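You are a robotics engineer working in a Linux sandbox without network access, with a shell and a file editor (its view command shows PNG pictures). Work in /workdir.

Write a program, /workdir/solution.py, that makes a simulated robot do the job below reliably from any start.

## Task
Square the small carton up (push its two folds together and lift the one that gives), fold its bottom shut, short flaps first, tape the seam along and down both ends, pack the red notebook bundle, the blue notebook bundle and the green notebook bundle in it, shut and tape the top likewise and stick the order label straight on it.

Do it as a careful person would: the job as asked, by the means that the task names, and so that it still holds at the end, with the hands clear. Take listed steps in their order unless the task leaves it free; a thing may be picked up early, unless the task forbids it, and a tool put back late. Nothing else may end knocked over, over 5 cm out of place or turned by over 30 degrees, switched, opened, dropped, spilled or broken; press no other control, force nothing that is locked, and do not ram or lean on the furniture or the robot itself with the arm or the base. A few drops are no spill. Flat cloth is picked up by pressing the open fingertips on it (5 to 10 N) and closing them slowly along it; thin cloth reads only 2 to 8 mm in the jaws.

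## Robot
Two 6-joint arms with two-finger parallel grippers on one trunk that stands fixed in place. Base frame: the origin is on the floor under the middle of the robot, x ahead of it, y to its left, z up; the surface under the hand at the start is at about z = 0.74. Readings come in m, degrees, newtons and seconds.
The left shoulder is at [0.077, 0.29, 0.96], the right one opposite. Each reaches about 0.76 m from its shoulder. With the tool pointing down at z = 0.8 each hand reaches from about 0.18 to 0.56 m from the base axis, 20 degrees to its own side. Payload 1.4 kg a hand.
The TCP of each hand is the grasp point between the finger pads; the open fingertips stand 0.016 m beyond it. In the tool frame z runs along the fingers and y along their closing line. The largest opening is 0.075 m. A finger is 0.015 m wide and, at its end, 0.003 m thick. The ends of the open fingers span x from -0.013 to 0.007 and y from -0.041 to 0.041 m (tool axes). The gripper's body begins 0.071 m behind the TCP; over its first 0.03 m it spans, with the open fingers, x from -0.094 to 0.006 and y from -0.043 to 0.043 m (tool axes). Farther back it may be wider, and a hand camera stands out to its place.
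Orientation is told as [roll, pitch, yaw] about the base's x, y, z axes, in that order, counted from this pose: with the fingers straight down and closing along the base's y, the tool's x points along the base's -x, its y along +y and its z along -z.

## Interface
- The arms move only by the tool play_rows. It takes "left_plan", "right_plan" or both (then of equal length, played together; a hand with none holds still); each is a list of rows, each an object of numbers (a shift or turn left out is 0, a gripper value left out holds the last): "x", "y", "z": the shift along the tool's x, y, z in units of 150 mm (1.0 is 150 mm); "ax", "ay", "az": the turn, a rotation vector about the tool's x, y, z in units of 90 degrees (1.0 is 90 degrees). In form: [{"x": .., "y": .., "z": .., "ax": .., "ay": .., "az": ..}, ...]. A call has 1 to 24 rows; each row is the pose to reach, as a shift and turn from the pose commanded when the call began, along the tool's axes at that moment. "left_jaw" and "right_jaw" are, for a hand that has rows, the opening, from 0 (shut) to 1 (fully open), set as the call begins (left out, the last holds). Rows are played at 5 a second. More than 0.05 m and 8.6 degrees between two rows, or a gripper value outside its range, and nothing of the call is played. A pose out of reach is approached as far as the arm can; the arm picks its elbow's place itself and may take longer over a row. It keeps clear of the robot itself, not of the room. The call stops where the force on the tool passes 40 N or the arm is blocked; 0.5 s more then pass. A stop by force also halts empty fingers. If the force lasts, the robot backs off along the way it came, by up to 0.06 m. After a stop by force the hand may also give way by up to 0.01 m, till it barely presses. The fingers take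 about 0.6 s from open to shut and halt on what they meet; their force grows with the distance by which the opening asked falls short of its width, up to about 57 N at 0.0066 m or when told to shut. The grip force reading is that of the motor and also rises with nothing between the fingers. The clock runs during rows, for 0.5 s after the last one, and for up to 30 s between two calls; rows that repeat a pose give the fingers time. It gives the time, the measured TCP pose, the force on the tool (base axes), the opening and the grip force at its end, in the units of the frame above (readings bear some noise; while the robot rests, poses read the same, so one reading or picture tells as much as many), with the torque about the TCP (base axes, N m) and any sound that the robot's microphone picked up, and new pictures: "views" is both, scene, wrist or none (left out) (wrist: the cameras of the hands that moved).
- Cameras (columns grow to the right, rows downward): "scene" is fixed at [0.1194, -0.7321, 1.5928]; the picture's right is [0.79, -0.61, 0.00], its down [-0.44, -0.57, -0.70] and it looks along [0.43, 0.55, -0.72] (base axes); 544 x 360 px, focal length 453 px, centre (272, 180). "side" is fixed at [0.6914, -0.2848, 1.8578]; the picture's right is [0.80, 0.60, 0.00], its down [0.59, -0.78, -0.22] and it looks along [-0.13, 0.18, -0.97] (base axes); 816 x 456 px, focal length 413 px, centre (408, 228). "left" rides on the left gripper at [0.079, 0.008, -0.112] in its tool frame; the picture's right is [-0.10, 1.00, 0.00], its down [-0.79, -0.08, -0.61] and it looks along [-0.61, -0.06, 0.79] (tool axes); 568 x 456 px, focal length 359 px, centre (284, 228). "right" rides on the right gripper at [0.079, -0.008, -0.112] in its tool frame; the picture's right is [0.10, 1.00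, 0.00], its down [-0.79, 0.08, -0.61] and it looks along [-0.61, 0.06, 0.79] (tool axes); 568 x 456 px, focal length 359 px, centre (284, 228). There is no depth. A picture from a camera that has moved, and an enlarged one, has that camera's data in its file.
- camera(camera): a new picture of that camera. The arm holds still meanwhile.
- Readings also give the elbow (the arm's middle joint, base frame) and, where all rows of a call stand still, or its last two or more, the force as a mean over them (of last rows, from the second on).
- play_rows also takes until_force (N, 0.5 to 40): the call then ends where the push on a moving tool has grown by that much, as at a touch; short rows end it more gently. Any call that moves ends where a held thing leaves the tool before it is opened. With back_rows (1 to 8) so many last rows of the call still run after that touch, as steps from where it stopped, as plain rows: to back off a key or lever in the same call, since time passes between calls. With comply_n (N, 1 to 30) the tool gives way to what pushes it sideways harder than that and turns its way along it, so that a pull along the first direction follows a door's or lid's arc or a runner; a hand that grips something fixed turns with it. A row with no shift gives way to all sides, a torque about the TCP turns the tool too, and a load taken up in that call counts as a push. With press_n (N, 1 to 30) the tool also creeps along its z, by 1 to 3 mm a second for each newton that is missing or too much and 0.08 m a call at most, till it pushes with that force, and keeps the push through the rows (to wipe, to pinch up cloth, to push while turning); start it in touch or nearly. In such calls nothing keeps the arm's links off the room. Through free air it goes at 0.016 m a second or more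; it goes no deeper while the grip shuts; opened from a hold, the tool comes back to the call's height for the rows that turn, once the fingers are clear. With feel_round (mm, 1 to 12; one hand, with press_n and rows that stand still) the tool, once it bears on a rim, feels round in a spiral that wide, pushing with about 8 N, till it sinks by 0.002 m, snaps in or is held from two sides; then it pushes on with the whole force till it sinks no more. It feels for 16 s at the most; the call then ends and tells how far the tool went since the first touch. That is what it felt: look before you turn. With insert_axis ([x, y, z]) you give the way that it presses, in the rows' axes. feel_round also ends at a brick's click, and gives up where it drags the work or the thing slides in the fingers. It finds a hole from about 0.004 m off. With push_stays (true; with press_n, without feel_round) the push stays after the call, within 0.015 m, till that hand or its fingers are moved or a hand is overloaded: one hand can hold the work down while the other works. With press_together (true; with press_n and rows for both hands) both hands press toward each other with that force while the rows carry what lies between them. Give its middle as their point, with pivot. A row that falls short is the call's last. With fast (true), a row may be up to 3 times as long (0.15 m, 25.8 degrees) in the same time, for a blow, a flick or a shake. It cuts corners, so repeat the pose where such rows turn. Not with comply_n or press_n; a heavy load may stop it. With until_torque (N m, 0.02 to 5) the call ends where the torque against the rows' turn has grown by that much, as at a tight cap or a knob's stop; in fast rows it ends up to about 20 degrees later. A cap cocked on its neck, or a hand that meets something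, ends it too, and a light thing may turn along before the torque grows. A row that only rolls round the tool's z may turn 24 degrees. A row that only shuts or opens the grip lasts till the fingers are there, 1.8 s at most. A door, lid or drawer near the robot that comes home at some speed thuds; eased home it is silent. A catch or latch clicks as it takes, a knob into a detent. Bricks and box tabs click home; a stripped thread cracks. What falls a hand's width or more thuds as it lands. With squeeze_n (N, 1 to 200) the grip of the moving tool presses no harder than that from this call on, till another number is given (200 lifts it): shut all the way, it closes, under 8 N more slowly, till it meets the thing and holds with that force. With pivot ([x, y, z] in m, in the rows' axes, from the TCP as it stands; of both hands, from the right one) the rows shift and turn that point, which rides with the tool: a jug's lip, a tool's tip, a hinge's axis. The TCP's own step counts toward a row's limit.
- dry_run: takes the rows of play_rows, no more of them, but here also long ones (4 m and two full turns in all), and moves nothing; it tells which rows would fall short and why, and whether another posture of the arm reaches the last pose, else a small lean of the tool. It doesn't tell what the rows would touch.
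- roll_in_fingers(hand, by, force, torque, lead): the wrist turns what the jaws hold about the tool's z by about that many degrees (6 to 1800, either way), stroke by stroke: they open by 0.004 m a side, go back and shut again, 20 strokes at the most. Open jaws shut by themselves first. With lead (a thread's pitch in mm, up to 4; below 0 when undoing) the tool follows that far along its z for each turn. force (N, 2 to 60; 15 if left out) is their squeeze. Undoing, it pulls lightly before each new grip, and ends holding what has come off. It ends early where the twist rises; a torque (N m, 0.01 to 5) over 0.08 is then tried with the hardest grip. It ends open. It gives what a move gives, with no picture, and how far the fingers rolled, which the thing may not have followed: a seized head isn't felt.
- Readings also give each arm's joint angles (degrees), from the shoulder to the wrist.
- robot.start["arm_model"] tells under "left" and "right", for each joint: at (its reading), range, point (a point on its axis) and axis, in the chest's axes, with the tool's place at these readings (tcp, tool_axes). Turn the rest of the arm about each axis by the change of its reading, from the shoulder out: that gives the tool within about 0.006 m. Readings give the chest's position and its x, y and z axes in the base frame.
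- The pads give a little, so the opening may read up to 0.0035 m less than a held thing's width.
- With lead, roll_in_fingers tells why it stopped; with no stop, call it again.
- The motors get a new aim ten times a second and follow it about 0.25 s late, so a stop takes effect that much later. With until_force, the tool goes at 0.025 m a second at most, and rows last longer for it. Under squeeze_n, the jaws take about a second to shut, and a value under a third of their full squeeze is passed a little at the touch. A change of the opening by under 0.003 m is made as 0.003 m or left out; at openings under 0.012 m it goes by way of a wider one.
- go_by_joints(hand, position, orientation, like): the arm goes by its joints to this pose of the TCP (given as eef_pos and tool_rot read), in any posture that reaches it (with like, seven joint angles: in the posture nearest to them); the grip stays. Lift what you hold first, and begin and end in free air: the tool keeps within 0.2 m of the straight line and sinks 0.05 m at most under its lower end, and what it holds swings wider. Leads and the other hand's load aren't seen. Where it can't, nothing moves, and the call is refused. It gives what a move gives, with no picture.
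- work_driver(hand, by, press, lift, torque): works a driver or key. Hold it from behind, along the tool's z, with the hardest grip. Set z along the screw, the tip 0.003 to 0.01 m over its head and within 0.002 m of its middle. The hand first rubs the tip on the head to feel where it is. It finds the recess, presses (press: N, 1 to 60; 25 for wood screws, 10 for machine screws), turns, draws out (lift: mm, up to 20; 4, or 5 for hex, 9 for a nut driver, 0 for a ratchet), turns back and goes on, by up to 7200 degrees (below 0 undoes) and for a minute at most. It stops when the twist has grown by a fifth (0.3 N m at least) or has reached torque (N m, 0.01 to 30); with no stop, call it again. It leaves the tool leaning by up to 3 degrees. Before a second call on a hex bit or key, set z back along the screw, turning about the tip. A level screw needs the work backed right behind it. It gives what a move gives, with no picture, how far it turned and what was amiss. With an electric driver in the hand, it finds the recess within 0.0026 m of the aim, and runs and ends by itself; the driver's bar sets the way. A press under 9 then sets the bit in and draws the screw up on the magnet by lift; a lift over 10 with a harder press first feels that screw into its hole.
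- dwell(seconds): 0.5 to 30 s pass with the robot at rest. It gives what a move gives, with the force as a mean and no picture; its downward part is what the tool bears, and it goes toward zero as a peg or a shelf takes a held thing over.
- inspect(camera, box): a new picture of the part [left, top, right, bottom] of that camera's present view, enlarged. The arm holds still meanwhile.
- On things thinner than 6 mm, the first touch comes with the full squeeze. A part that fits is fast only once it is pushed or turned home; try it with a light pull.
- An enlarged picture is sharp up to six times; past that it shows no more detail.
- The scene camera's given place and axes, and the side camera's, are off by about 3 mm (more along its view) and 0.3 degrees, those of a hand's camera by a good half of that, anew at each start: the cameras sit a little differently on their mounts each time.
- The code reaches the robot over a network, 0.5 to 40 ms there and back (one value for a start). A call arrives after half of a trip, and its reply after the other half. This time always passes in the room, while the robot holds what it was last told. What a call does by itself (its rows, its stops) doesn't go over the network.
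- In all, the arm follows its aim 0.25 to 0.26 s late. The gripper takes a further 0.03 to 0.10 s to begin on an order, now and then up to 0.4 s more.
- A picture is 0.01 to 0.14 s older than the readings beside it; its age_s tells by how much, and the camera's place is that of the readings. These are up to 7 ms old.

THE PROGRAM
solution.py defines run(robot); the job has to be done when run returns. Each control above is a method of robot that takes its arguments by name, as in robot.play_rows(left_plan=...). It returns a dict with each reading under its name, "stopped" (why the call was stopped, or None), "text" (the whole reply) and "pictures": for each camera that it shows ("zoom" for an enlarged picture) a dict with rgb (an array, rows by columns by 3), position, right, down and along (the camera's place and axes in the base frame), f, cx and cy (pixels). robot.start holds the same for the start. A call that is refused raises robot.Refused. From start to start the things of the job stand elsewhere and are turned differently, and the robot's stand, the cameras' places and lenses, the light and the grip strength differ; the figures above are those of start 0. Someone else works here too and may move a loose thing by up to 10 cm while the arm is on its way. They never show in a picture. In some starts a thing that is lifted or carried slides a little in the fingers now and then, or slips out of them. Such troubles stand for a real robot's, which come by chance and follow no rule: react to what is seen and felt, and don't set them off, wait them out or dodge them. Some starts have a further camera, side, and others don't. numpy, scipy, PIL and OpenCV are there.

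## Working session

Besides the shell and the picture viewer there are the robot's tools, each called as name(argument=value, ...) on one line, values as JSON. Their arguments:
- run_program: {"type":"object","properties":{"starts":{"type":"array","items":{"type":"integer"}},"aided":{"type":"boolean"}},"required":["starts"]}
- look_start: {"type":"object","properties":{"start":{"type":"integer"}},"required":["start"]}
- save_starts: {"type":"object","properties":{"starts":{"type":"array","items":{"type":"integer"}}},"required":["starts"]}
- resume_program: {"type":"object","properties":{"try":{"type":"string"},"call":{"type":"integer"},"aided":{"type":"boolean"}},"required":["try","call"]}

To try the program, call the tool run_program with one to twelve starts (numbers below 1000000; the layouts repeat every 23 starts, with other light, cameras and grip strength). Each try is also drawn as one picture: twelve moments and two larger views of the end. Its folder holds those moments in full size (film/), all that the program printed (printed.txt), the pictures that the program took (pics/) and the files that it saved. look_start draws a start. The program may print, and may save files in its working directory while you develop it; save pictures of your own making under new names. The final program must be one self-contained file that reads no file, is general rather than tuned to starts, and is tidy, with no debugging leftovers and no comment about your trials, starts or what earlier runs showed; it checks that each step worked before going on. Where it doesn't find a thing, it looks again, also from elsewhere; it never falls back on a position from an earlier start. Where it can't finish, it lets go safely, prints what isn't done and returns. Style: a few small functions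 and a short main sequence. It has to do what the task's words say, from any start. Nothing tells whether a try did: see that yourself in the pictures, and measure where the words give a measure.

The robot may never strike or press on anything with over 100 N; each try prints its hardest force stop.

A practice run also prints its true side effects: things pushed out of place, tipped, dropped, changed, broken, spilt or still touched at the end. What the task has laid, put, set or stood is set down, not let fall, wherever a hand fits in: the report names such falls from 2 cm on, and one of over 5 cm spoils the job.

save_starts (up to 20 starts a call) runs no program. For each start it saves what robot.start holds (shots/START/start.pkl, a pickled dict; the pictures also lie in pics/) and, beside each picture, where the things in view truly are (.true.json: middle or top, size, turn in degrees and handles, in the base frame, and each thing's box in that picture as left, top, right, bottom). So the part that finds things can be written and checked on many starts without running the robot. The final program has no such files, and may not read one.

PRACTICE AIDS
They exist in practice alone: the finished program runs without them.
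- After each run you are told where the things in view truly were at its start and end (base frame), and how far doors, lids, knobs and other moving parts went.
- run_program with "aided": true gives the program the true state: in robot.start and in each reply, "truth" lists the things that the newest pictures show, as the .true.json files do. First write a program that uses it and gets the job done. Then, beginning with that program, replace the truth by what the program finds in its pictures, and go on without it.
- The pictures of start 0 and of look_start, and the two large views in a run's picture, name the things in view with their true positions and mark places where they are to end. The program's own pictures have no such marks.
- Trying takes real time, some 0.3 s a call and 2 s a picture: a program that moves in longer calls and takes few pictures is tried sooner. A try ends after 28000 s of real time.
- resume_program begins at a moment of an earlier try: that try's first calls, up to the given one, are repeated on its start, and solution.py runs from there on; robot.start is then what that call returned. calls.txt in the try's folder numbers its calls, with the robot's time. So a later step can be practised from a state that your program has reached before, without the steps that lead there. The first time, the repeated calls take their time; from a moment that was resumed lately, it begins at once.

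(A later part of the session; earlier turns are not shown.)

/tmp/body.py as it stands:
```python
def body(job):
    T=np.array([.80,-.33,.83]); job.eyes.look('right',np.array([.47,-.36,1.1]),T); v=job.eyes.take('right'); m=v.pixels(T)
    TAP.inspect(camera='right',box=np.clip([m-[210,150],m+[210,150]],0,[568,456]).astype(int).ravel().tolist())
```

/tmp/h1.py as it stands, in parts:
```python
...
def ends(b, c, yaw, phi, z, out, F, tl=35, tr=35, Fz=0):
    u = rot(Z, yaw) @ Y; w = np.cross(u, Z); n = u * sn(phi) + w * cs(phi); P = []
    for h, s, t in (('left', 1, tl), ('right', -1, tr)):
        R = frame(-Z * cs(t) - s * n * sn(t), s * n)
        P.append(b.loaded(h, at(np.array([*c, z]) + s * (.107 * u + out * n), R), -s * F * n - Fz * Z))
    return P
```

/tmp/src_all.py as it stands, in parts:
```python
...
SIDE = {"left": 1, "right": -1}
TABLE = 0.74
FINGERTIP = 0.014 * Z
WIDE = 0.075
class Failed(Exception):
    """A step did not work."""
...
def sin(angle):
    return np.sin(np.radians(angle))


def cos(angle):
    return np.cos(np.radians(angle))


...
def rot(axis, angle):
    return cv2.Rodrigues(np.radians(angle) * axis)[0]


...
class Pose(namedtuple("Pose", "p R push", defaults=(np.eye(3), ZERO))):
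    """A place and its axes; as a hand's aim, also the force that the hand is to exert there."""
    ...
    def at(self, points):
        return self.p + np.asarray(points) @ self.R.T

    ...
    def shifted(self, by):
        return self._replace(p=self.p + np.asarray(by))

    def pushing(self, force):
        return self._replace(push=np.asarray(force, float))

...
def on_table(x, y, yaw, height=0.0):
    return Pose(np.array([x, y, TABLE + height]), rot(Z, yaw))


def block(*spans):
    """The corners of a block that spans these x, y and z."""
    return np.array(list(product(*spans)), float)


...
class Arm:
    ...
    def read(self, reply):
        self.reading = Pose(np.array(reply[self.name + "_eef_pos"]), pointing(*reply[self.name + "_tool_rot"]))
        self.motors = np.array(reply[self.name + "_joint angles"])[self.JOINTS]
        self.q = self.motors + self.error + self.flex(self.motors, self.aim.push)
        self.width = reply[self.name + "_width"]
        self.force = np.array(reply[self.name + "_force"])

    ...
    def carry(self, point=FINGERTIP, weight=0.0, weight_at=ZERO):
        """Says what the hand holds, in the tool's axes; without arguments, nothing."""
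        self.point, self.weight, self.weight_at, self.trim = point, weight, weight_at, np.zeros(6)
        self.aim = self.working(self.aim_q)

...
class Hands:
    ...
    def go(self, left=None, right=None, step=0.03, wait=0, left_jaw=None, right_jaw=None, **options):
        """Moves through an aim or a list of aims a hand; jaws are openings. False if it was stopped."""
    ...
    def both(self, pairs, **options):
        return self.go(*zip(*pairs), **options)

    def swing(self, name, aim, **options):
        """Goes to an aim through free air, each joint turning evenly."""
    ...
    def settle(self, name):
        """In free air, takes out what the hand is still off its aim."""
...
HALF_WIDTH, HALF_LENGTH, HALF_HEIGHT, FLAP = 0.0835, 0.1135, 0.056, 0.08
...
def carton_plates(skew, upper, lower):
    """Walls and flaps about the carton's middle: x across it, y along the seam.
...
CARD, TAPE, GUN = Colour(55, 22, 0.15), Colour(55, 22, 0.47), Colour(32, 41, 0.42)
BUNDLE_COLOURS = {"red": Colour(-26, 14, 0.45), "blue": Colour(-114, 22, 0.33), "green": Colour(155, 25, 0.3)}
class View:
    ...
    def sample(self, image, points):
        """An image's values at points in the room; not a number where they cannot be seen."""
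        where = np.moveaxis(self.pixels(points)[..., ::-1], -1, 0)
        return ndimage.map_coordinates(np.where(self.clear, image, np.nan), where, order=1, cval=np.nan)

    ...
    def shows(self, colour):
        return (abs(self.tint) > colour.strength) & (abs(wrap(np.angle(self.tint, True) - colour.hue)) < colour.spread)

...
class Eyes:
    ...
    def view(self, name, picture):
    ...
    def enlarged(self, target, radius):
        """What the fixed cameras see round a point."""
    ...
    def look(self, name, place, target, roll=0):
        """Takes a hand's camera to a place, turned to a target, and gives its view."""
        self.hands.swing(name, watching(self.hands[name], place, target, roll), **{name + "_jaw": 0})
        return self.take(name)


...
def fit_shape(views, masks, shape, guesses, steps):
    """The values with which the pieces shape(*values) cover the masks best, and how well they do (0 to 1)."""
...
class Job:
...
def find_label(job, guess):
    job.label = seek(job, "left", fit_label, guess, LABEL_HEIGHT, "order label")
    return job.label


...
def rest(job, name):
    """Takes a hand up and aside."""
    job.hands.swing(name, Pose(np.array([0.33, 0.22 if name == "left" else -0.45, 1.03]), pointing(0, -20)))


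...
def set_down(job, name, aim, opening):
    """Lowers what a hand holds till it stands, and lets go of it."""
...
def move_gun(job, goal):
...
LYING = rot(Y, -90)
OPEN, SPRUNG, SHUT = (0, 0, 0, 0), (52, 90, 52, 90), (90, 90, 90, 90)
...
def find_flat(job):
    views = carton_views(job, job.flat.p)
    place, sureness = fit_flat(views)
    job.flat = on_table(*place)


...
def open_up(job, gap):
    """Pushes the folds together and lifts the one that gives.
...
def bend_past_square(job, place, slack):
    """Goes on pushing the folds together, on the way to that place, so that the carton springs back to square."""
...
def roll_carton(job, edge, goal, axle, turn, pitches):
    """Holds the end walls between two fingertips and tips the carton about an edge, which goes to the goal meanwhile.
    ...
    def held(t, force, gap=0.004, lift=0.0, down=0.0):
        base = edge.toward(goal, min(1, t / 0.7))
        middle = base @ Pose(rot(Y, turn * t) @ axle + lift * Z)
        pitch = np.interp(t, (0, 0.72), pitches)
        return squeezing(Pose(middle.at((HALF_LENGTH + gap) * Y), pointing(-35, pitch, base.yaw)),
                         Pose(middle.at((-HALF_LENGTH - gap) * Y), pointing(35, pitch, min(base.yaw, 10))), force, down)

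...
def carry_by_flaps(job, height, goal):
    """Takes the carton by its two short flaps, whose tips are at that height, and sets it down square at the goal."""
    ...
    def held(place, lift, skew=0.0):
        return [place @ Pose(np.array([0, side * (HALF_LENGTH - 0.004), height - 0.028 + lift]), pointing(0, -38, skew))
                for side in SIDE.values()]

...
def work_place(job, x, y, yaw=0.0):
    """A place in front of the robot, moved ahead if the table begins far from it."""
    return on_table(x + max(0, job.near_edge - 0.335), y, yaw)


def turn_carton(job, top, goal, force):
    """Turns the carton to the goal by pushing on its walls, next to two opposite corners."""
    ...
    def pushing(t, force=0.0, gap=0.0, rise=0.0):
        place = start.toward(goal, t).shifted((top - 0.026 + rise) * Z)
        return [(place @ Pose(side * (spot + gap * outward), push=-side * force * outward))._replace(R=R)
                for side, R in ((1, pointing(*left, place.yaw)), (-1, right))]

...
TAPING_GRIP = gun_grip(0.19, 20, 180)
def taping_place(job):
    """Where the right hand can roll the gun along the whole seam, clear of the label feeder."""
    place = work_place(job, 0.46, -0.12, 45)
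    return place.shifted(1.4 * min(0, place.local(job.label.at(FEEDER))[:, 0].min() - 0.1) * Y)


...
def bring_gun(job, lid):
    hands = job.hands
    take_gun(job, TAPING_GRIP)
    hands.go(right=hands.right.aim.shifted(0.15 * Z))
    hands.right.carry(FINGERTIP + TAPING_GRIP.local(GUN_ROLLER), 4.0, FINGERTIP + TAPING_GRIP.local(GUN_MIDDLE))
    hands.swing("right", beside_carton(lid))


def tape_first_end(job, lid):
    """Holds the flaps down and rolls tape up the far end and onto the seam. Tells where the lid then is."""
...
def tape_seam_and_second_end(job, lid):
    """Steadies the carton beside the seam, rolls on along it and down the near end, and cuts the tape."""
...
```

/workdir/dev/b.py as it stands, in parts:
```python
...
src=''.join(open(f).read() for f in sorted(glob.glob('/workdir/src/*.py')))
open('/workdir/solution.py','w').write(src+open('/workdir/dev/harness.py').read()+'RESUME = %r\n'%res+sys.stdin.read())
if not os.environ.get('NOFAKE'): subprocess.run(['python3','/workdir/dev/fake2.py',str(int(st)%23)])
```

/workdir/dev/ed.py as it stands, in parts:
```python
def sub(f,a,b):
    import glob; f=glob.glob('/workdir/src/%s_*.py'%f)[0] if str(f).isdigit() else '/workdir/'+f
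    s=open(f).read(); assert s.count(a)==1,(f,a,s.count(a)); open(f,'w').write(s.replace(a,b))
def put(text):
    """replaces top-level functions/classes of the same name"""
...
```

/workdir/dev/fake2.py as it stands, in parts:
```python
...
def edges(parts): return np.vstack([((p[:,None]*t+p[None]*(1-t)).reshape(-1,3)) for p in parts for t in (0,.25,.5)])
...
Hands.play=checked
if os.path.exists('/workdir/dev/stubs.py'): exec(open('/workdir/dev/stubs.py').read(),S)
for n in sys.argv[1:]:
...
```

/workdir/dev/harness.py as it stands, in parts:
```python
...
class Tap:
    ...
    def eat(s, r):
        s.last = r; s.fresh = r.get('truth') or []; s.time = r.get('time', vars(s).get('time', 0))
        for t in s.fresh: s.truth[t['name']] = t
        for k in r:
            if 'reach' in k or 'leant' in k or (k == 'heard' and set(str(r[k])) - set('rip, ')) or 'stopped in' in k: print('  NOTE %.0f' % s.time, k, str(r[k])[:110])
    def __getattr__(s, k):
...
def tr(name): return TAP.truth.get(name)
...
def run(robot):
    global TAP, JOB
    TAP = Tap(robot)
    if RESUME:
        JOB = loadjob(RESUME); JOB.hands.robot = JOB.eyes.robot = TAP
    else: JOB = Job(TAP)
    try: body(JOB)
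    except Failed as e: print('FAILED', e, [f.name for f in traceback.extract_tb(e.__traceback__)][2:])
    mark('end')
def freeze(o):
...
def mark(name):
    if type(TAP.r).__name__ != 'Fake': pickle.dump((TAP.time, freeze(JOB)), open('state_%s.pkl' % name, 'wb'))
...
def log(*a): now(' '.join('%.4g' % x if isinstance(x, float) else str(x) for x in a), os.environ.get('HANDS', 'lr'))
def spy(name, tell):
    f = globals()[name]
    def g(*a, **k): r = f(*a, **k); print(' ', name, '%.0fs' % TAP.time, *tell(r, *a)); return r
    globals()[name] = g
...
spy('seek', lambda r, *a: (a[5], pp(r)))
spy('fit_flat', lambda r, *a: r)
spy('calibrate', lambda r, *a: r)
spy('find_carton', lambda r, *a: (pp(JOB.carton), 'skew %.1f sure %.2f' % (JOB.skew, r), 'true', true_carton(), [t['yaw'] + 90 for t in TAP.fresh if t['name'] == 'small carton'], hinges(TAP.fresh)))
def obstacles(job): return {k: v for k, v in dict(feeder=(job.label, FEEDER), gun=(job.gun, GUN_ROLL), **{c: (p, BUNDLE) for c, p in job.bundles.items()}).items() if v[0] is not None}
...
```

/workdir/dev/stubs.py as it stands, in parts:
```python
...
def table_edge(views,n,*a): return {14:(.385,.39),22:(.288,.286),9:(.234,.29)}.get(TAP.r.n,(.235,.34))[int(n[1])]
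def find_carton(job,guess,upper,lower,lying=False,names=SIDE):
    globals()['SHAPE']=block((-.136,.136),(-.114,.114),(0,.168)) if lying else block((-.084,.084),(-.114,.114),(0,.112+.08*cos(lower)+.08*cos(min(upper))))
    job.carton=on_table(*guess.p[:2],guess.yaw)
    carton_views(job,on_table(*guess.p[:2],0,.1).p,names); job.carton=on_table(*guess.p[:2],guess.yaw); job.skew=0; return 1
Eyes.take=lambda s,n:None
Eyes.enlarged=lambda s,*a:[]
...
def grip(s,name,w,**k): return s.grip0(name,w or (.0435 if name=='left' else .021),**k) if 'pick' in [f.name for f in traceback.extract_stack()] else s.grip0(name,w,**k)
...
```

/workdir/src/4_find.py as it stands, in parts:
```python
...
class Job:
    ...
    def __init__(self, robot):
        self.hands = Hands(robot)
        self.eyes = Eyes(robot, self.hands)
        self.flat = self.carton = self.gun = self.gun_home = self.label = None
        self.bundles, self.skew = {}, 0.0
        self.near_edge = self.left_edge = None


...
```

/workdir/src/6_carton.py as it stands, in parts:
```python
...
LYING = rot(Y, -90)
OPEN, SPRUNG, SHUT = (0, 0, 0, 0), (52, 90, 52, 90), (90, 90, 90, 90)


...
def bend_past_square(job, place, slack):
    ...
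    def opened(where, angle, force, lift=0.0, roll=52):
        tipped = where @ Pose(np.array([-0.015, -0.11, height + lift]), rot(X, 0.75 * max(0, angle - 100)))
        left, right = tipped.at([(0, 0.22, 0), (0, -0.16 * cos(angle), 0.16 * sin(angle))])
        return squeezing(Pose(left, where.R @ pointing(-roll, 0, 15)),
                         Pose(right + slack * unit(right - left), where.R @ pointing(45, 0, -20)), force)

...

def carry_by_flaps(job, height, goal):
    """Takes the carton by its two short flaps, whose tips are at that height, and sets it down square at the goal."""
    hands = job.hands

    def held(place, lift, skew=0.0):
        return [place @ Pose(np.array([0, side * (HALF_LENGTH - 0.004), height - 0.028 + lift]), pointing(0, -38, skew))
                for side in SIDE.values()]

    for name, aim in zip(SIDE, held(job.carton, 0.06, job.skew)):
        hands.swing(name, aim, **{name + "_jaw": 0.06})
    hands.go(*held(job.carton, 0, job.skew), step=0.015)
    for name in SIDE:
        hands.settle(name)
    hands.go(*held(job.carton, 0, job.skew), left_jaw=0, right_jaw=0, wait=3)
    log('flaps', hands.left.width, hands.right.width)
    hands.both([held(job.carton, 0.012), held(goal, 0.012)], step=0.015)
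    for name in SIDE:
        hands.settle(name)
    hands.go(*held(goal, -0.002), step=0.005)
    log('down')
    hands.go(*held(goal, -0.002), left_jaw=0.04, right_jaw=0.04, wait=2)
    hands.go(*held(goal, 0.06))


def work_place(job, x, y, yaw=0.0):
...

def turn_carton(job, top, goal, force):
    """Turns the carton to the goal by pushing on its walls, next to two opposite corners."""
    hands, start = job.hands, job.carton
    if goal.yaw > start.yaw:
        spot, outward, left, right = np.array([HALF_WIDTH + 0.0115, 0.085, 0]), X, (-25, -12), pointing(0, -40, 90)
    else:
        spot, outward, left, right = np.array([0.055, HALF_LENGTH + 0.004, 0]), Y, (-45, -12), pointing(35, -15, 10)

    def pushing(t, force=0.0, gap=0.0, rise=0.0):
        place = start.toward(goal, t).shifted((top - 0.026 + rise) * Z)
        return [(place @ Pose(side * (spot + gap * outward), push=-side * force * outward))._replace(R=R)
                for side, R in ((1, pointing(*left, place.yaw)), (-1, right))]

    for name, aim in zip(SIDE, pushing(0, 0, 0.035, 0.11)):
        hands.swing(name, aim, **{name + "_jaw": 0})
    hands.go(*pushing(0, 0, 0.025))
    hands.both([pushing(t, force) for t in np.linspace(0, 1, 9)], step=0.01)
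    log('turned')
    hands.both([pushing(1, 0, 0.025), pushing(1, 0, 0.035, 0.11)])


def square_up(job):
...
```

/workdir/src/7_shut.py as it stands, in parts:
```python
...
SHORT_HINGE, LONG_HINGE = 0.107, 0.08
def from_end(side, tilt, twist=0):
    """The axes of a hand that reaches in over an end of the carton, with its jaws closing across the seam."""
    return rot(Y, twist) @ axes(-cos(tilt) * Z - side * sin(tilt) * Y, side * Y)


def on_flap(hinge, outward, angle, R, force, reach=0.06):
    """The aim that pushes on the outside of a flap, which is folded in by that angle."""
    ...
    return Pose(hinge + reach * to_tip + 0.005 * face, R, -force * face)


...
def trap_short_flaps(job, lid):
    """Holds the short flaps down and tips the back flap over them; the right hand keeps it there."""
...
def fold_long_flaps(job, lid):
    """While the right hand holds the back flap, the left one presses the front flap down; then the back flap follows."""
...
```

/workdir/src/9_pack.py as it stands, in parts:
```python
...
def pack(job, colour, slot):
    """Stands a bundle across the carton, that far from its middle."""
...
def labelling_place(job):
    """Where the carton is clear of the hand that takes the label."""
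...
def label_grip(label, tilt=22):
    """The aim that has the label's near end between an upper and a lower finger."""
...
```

View /tmp/m.png

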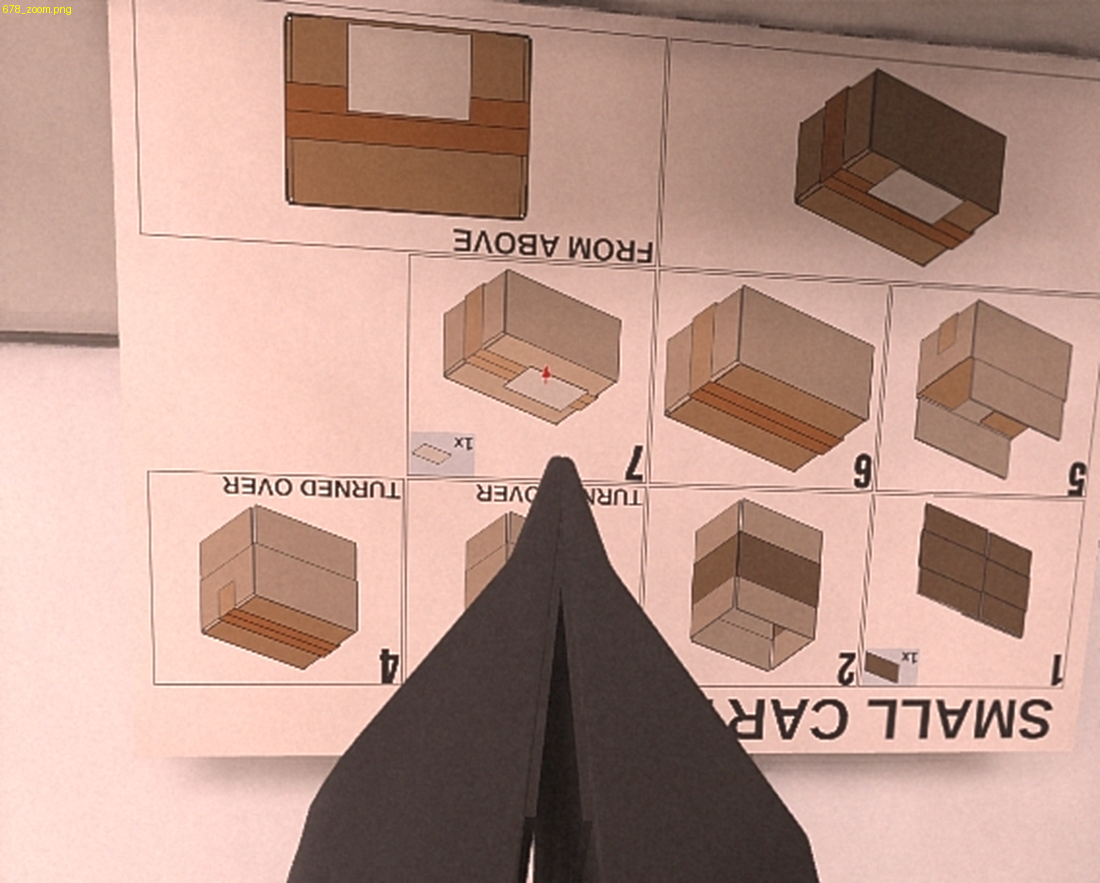

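```bash
cd /workdir && python3 - <<'E'
import sys; sys.path.insert(0,'dev')
from ed import *
sub(6,'''OPEN, SPRUNG, SHUT = (0, 0, 0, 0), (52, 90, 52, 90), (90, 90, 90, 90)
''','''OPEN, SPRUNG, SHUT = (0, 0, 0, 0), (50, 90, 50, 90), (90, 90, 90, 90)
Stance = namedtuple("Stance", "upper lower lying", defaults=(False,))
''')
sub(4,'''        self.flat = self.carton = self.gun = self.gun_home = self.label = None
        self.bundles, self.skew = {}, 0.0
        self.near_edge = self.left_edge = None
''','''        self.flat = self.carton = self.stance = self.gun = self.gun_home = self.label = None
        self.bundles, self.skew, self.views = {}, 0.0, []
        self.near_edge = self.left_edge = None

    @property
    def lid(self):
        """The middle of the standing carton's upper opening."""
        return self.carton.shifted((2 * HALF_HEIGHT + FLAP * cos(self.stance.lower)) * Z)
''')
put('''
def carton_views(job, middle, aside=0.3):
    """Views of the carton from the hands, each from its own side, and from the fixed cameras."""
    places = {"left": np.array([0.27, min(middle[1] + aside, 0.2), 1.17]), "right": np.array([0.24, middle[1] - aside, 1.17])}
    return [job.eyes.look(name, place, middle) for name, place in places.items()] + job.eyes.enlarged(middle, 0.26)


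def fit_carton(views, guess, stance):
    """The carton's place and skew, near the guess; and how sure that is."""
    def shape(x, y, yaw, skew):
        middle = Pose(HALF_WIDTH * cos(skew) * Z, LYING) if stance.lying else Pose((HALF_HEIGHT + FLAP * cos(stance.lower)) * Z)
        return (on_table(x, y, yaw) @ middle).at(carton_plates(skew, stance.upper, stance.lower))

    guesses = [*guess.p[:2], guess.yaw, 0] + block(*[(-0.08, -0.04, 0, 0.04, 0.08)] * 2, (-15, 0, 15), (0,))
    return fit_shape(views, [ndimage.binary_fill_holes(view.shows(CARD)) for view in views], shape, guesses, (0.01, 0.01, 4, 4))


def find_carton(job, guess, *stances):
    """Finds the carton in one of these stances, or as it last stood. False if it is in none of them."""
    for aside in (0.3, 0.22):
        job.views = carton_views(job, guess.p + 0.09 * Z, aside)
        fits = [(*fit_carton(job.views, guess, stance), stance) for stance in stances or [job.stance]]
        values, sureness, stance = max(fits, key=lambda fit: fit[1])
        guess = on_table(*values[:3])
        if sureness > 0.8:
            job.carton, job.skew, job.stance = guess, values[3], stance
            return True
    return False


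def expect_carton(job, guess, *stances):
    if not find_carton(job, guess, *stances):
        raise Failed("the carton does not stand as it should")


def open_flat(job):
    place = work_place(job, 0.43, -0.24)
    for gap in (0.008, 0.005, 0.009, 0.0065, 0):
        find_flat(job)
        slack = open_up(job, gap)
        if slack is not None:
            bend_past_square(job, place, slack)
            if find_carton(job, place, Stance(OPEN, 0, lying=True)):
                return
    raise Failed("the carton would not open")


def tip_over(job, stance, place, edges, axle, pitches):
    """Tips the carton into that stance at that place; edges: how far ahead of its middle it turns, before and after."""
    for _ in range(3):
        roll_carton(job, job.carton @ Pose(edges[0] * X), place @ Pose(edges[1] * X), np.array(axle), 90 * np.sign(edges[0]), pitches)
        expect_carton(job, place, stance, job.stance)
        if job.stance == stance:
            return
    raise Failed("the carton would not tip over")


def stand_upside_down(job):
    tip_over(job, Stance(OPEN, 0), work_place(job, 0.385, -0.12), (HALF_HEIGHT + FLAP, -HALF_WIDTH), (-0.17, 0, 0.092), (-68, 4))
    carry_by_flaps(job, work_place(job, 0.38, -0.05))


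def stand_upright(job):
    """Tips the carton toward the robot, twice."""
    tip_over(job, Stance(SHUT, 0, lying=True), work_place(job, 0.44, -0.2), (-HALF_WIDTH, HALF_HEIGHT + FLAP), (0.126, 0, 0.144), (0, -55))
    tip_over(job, Stance(OPEN, 90), work_place(job, 0.40, -0.16), (-HALF_HEIGHT, HALF_WIDTH), (0.093, 0, 0.097), (0, -55))
    carry_by_flaps(job, work_place(job, 0.37, -0.035))


def pack_bundles(job):
    rest(job, "right")
    for colour, slot in zip(BUNDLE_COLOURS, (-0.052, 0.002, 0.056)):
        pack(job, colour, slot)
    expect_carton(job, job.carton)


def lay_gun_down(job):
    hands, aim = job.hands, job.gun @ TAPING_GRIP
    hands.right.carry(FINGERTIP, hands.right.weight, hands.right.weight_at)
    hands.swing("right", aim.shifted(0.18 * Z))
    set_down(job, "right", aim, WIDE)


def tape_seen(job):
    """Whether the last views show a band of stronger colour along the seam and down both ends."""
    line = [(0, y, 0.003) for y in (-0.09, -0.03, 0.03, 0.09)] + [(0, side * HALF_LENGTH, -0.025) for side in (-1, 1)]
    points = job.lid.at(np.array(line)[:, None] + np.outer((-0.055, -0.008, 0.008, 0.055), X))
    strengths = np.array([view.sample(abs(view.tint), points) for view in job.views])
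    log('tape', np.fmax.reduce(strengths[..., 1:3].min(2) - strengths[..., ::3].mean(2)), job.hands.heard)
    return np.all(np.fmax.reduce(strengths[..., 1:3].min(2) - strengths[..., ::3].mean(2)) > 0.08)


def tape(job, afterward):
    """Tapes the upper seam, and turns the carton to where it is needed afterward."""
    for _ in range(2):
        turn_carton(job, taping_place(job))
        mark('turned%d' % job.stance.lower)
        lid = job.lid.shifted(0.002 * Z)
        bring_gun(job, lid)
        tape_seam_and_second_end(job, tape_first_end(job, lid))
        lay_gun_down(job)
        expect_carton(job, job.carton, job.stance._replace(upper=SHUT), job.stance)
        turn_carton(job, afterward)
        if job.stance.upper == SHUT and tape_seen(job):
            return
    raise Failed("the tape does not hold")


def tape_bottom(job):
    tape(job, work_place(job, 0.37, -0.16))


def tape_top(job):
    tape(job, labelling_place(job))


def fold_short_flaps(job, lid, fold):
    def folded(angle, force):
        return [lid @ on_flap(side * SHORT_HINGE * Y - 0.004 * Z, side * Y, angle, from_end(side, 45), force)
                for side in SIDE.values()]

    for name, aim in zip(SIDE, folded(-40, 0)):
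        job.hands.swing(name, aim.shifted(0.05 * Z), **{name + "_jaw": 0})
    job.hands.both([folded(-20, 0), folded(0, 0)] + [folded(angle, 2) for angle in np.linspace(10, fold, 8)], step=0.01)
    log('short')
    job.hands.go(*(aim.shifted(0.1 * Z) for aim in folded(80, 0)))


def take_label(job):
    hands = job.hands
    label = find_label(job, job.label.p)
    aim, back = label_grip(label), -label.R[:, 0]
    hands.swing("left", aim.shifted(0.05 * back + 0.1 * Z), left_jaw=0.035)
    for away in (0.04, 0):
        hands.go(left=aim.shifted(away * back), step=0.015)
        hands.settle("left")
    hands.grip("left", 0)
    hands.go(left=aim.shifted(0.02 * back + 0.03 * Z), step=0.006)
    hands.go(left=aim.shifted(0.04 * back + 0.16 * Z), step=0.012)


def stick_label(job, spot):
    """Lays the label on from its free end, holds it down with the right hand, lets go of it and presses it on."""
    hands = job.hands

    def laid(angle):
        return label_grip(spot @ Pose(0.097 * np.array([1 - cos(angle), 0, sin(angle)])))

    hands.swing("left", laid(38).shifted(0.05 * Z))
    hands.go(left=laid(38).shifted(0.015 * Z))
    hands.settle("left")
    job.eyes.look("right", spot.at([0.2, -0.08, 0.24]), spot.p)
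    log('hung', tr('order label'))
    hands.go(left=[laid(angle) for angle in (38, 28, 18, 7)], step=0.005)
    hands.swing("right", on_label(spot, 0.045, 0, 0.06), right_jaw=0.04)
    hands.go(right=dabs(spot, (0.045, 0.028))[:-2], step=0.008)
    hands.grip("left", 0.012)
    hands.go(left=laid(7).shifted(spot.R @ [-0.05, 0, 0.005]), step=0.004)
    hands.go(left=laid(7).shifted(spot.R @ [-0.14, 0, 0.08]))
    hands.go(right=[on_label(spot, 0.028, 0, 0.015)] + dabs(spot, (0.014, 0, -0.014, -0.028, -0.04, -0.052, 0.038, 0.052)), step=0.008)
    hands.go(right=on_label(spot, 0.06, 0, 0.08))
    log('rubbed', tr('order label'))


def label_carton(job):
    rest(job, "right")
    take_label(job)
    stick_label(job, job.lid @ Pose(np.array([0.034, 0, 0.003]), rot(Z, -90)))


def on_label(spot, along, force=0.0, height=0.004):
    return spot @ Pose(np.array([along, 0, height]), rot(Z, 90) @ from_end(-1, 25), -force * Z)


def dabs(spot, places):
    return [on_label(spot, along, force, height) for along in places
            for force, height in ((0, 0.015), (0, 0.002), (7, 0.002), (7, 0.002), (0, 0.004), (0, 0.015))]
''')
sub(6,'''def carry_by_flaps(job, height, goal):
    """Takes the carton by its two short flaps, whose tips are at that height, and sets it down square at the goal."""
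    hands = job.hands
''','''def carry_by_flaps(job, goal):
    """Takes the carton by its two short flaps and sets it down square at the goal."""
    hands, height = job.hands, job.lid.p[2] - TABLE + 0.05
''')
sub(6,"height - 0.028 + lift","height + lift")
sub(6,"    hands.go(*held(goal, 0.06))\n","    hands.go(*held(goal, 0.06))\n    expect_carton(job, goal)\n")
sub(6,"def turn_carton(job, top, goal, force):","def turn_carton(job, goal):")
sub(6,"hands, start = job.hands, job.carton\n","hands, start, drag = job.hands, job.carton, 0.3 if job.bundles else 1.2\n")
sub(6,"(top - 0.026 + rise)","(job.lid.p[2] - TABLE - 0.026 + rise)")
sub(6,"[pushing(t, force) for","[pushing(t, drag) for")
sub(6,"pushing(1, 0, 0.035, 0.11)])\n","pushing(1, 0, 0.035, 0.11)])\n    expect_carton(job, goal)\n")
open('src/7_shut.py','a').write('''

def shut_flaps(job):
    """Folds the upper flaps, the short ones first. The long ones spring half way back till they are taped."""
    fold_short_flaps(job, job.lid, 115 if job.bundles else 96)
    trap_short_flaps(job, job.lid)
    fold_long_flaps(job, job.lid)
    expect_carton(job, job.carton, job.stance._replace(upper=SPRUNG))
''')
open('src/9_pack.py','a').write('''

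# ---------------------------------------------------------------- the job

def put_gun_back(job):
    rest(job, "left")
    move_gun(job, job.gun_home)
    rest(job, "right")


STEPS = (survey, make_room, square_up, stand_upside_down, shut_flaps, tape_bottom, stand_upright, pack_bundles,
         shut_flaps, tape_top, label_carton, put_gun_back)
''')
# harness
sub('dev/harness.py',"        for k in r:\n","        if 'time' in r: vars(s).setdefault('hist', []).append((s.time, [f.name for f in traceback.extract_stack() if 'solution' in f.filename][2:-2], s.fresh, {k: v for k, v in r.items() if k.startswith(('left_', 'right_', 'heard'))}))\n        for k in r:\n")
sub('dev/harness.py',"""    try: body(JOB)
    except Failed as e: print('FAILED', e, [f.name for f in traceback.extract_tb(e.__traceback__)][2:])
    mark('end')""","""    out = sys.stdout; real = type(robot).__name__ != 'Fake'
    if real: sys.stdout = open('log.txt', 'w', buffering=1)
    try: body(JOB)
    except Exception as e:
        for f in {out, sys.stdout}: print('FAILED', repr(e), [f.name for f in traceback.extract_tb(e.__traceback__)][2:], traceback.extract_tb(e.__traceback__)[-1].lineno, file=f)
    mark('end'); sys.stdout = out
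    if real: pickle.dump(TAP.hist, open('hist.pkl', 'wb'))
def steps(job, first=0, last=99):
    for k, step in list(enumerate(STEPS))[first:last + 1]: print('==', k, step.__name__, '%.0f' % TAP.time); mark(str(k)); step(job)""")
sub('dev/harness.py',"'skew %.1f sure %.2f' % (JOB.skew, r), ","'skew %.1f' % JOB.skew, r, ")
sub('dev/harness.py',"spy('fit_flat',","spy('fit_carton', lambda r, *a: (r[0], '%.2f' % r[1]))\nspy('fit_flat',")
s=open('dev/stubs.py').read(); a=s.index('def find_carton'); b=s.index('Eyes.take')
open('dev/stubs.py','w').write(s[:a]+'''def find_carton(job,guess,*stances):
    job.stance=upper,lower,lying=(stances or [job.stance])[0]
    globals()['SHAPE']=block((-.136,.136),(-.114,.114),(0,.168)) if lying else block((-.084,.084),(-.114,.114),(0,.112+.08*cos(lower)+.08*cos(min(upper))))
    job.carton=on_table(*guess.p[:2],guess.yaw)
    carton_views(job,guess.p+.09*Z); job.skew=0; return 1
def tape_seen(job): return True
'''+s[b:])
E
echo 'def body(job): steps(job)' > /tmp/body.py; START=5 python3 dev/b.py < /tmp/body.py; time dev/all.sh
```

```text
fake 5 t=791
    relaxed right steps>square_up>open_flat>bend_past_square 6.2 [1015] [-37.  33.  70.  85.  47. -17.]
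    relaxed right steps>stand_upside_down>tip_over>roll_carton 8.24 [1044] [-16.  25.  75.  85.  57. -14.]
    relaxed right steps>stand_upside_down>tip_over>expect_carton>carton_views>look 4.11 [500] [-16.  23.  76.  85.  58. -16.]
    relaxed right steps>shut_flaps>fold_long_flaps 4.61 [1209] [ -10.   18.  120.   22.    8. -115.]
    relaxed right steps>tape_bottom>tape>turn_carton 6.54 [1095] [ -8.  18.  75.  85.  51. -96.]
    relaxed right steps>stand_upright>tip_over>roll_carton 4.19 [1034] [-21.  57.  48.  85.  57. -23.]
    relaxed left steps>pack_bundles>pack 9.37 [1369] [13. 37. 41. 85. 95. 34.]
    relaxed right steps>tape_top>tape>turn_carton 5.11 [1095] [-35.  33.  73.  85.  56. -52.]
    feeder left steps>label_carton>take_label 9.76 [1399] 
    feeder left steps>label_carton>take_label>grip 4.1 [333] 
body right steps>square_up>slide_flat>touch_folds  16:-11
relaxed right steps>square_up>move_gun>take_gun>pick>grip  14:7 22:5
relaxed left steps>pack_bundles>pack  0:15 1:5 2:8 3:11 4:20 5:9 6:13 7:9 8:9 9:15 10:11 11:8 12:9 13:12 14:13 15:13 16:13 17:19 18:9 19:9 20:12 21
relaxed right steps>stand_upright>tip_over>roll_carton  0:4 1:4 2:4 3:4 4:4 5:4 6:4 7:4 8:4 9:4 10:4 11:4 12:4 13:4 14:10 15:4 16:4 17:4 18:4 19:4 20:4 21:4 22:4
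relaxed left steps>tape_bottom>tape>expect_carton>carton_views>look  14:4
feeder left steps>square_up>slide_flat>touch_folds  13:8
relaxed right steps>tape_bottom>tape>turn_carton>expect_carton>carton_views>look  9:4 14:4
relaxed left steps>square_up>slide_flat>touch_folds  21:4
relaxed left steps>stand_upright>tip_over>roll_carton  14:6
relaxed right steps>square_up>move_gun>take_gun>pick  14:8 22:6
body left steps>square_up>slide_flat  10:-7 12:-7 13:-7 15:-7 16:-7 17:-7
relaxed right steps>put_gun_back>move_gun>set_down  14:11 22:9
relaxed left steps>tape_bottom>tape>tape_seam_and_second_end  14:9
relaxed left steps>pack_bundles>pack>take_bundle>pick>grip  17:4
relaxed right steps>put_gun_back>rest  14:5 22:4
relaxed left steps>pack_bundles>pack>set_down  14:9
relaxed right steps>tape_top>tape>turn_carton>expect_carton>carton_views>look  9:9 13:8
relaxed left steps>make_room  8:4 13:6 17:8
body right steps>square_up>slide_flat  16:-10
body left steps>label_carton>take_label  11:-10
relaxed right steps>tape_top>tape>turn_carton  5:5 9:14 13:13 14:4 17:7
relaxed right steps>stand_upside_down>tip_over>expect_carton>carton_views>look  0:4 1:4 2:4 3:4 4:4 5:4 6:4 7:4 8:4 9:4 10:4 11:4 12:4 13:4 14:5 15:4 16:4 17:4 18:4 19:4 20:4 21:4 22:4
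relaxed left steps>pack_bundles>pack>take_bundle>pick  4:4 17:7
feeder left steps>label_carton>take_label  0:9 1:9 2:9 3:9 4:9 5:9 6:9 7:9 8:9 9:9 10:9 11:9 12:9 13:9 14:9 15:9 16:9 17:9 18:9 19:9 20:9 21:9 22:9
relaxed left steps>tape_bottom>tape>tape_first_end  14:4
relaxed right steps>shut_flaps>fold_long_flaps  0:4 1:4 2:4 3:4 4:4 5:4 6:4 7:4 8:4 9:4 10:4 11:4 12:4 13:4 15:4 16:4 17:4 18:4 19:4 20:4 21:4 22:4
relaxed right steps>stand_upside_down>tip_over>roll_carton  0:8 1:8 2:8 3:8 4:8 5:8 6:8 7:8 8:8 9:8 10:8 11:8 12:8 13:8 14:11 15:8 16:8 17:8 18:8 19:8 20:8 21:8 22:8
relaxed right steps>put_gun_back>move_gun>set_down>grip  14:7 22:5
gun right steps>square_up>open_flat>open_up>touch_folds  14:2
feeder left steps>square_up>slide_flat  13:1
relaxed left steps>make_room>take_bundle>pick  17:5
relaxed right steps>put_gun_back>move_gun  14:8 22:6
body left steps>square_up>slide_flat>leave_folds  10:-7 12:-7 13:-7 15:-7 16:-7 17:-7
relaxed right steps>label_carton>stick_label  9:7 13:6 14:4
feeder left steps>label_carton>take_label>grip  0:4 1:4 2:4 3:4 4:4 5:4 6:4 7:4 8:4 9:4 10:4 11:4 12:4 13:4 14:4 15:4 16:4 17:4 18:4 19:4 20:4 21:4 22:4
relaxed right steps>tape_bottom>tape>turn_carton  0:6 1:6 2:6 3:6 4:6 5:6 6:6 7:6 8:6 9:8 10:6 11:6 12:6 13:6 14:8 15:6 16:6 17:6 18:6 19:6 20:6 21:6 22:6
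relaxed right steps>square_up>open_flat>bend_past_square  0:6 1:6 2:6 3:6 4:6 5:6 6:6 7:6 8:6 9:6 10:6 11:6 12:6 13:6 14:7 15:6 16:6 17:6 18:6 19:6 20:6 21:6 22:6
real	2m45.696s
user	5m15.322s
sys	0m0.673s
```

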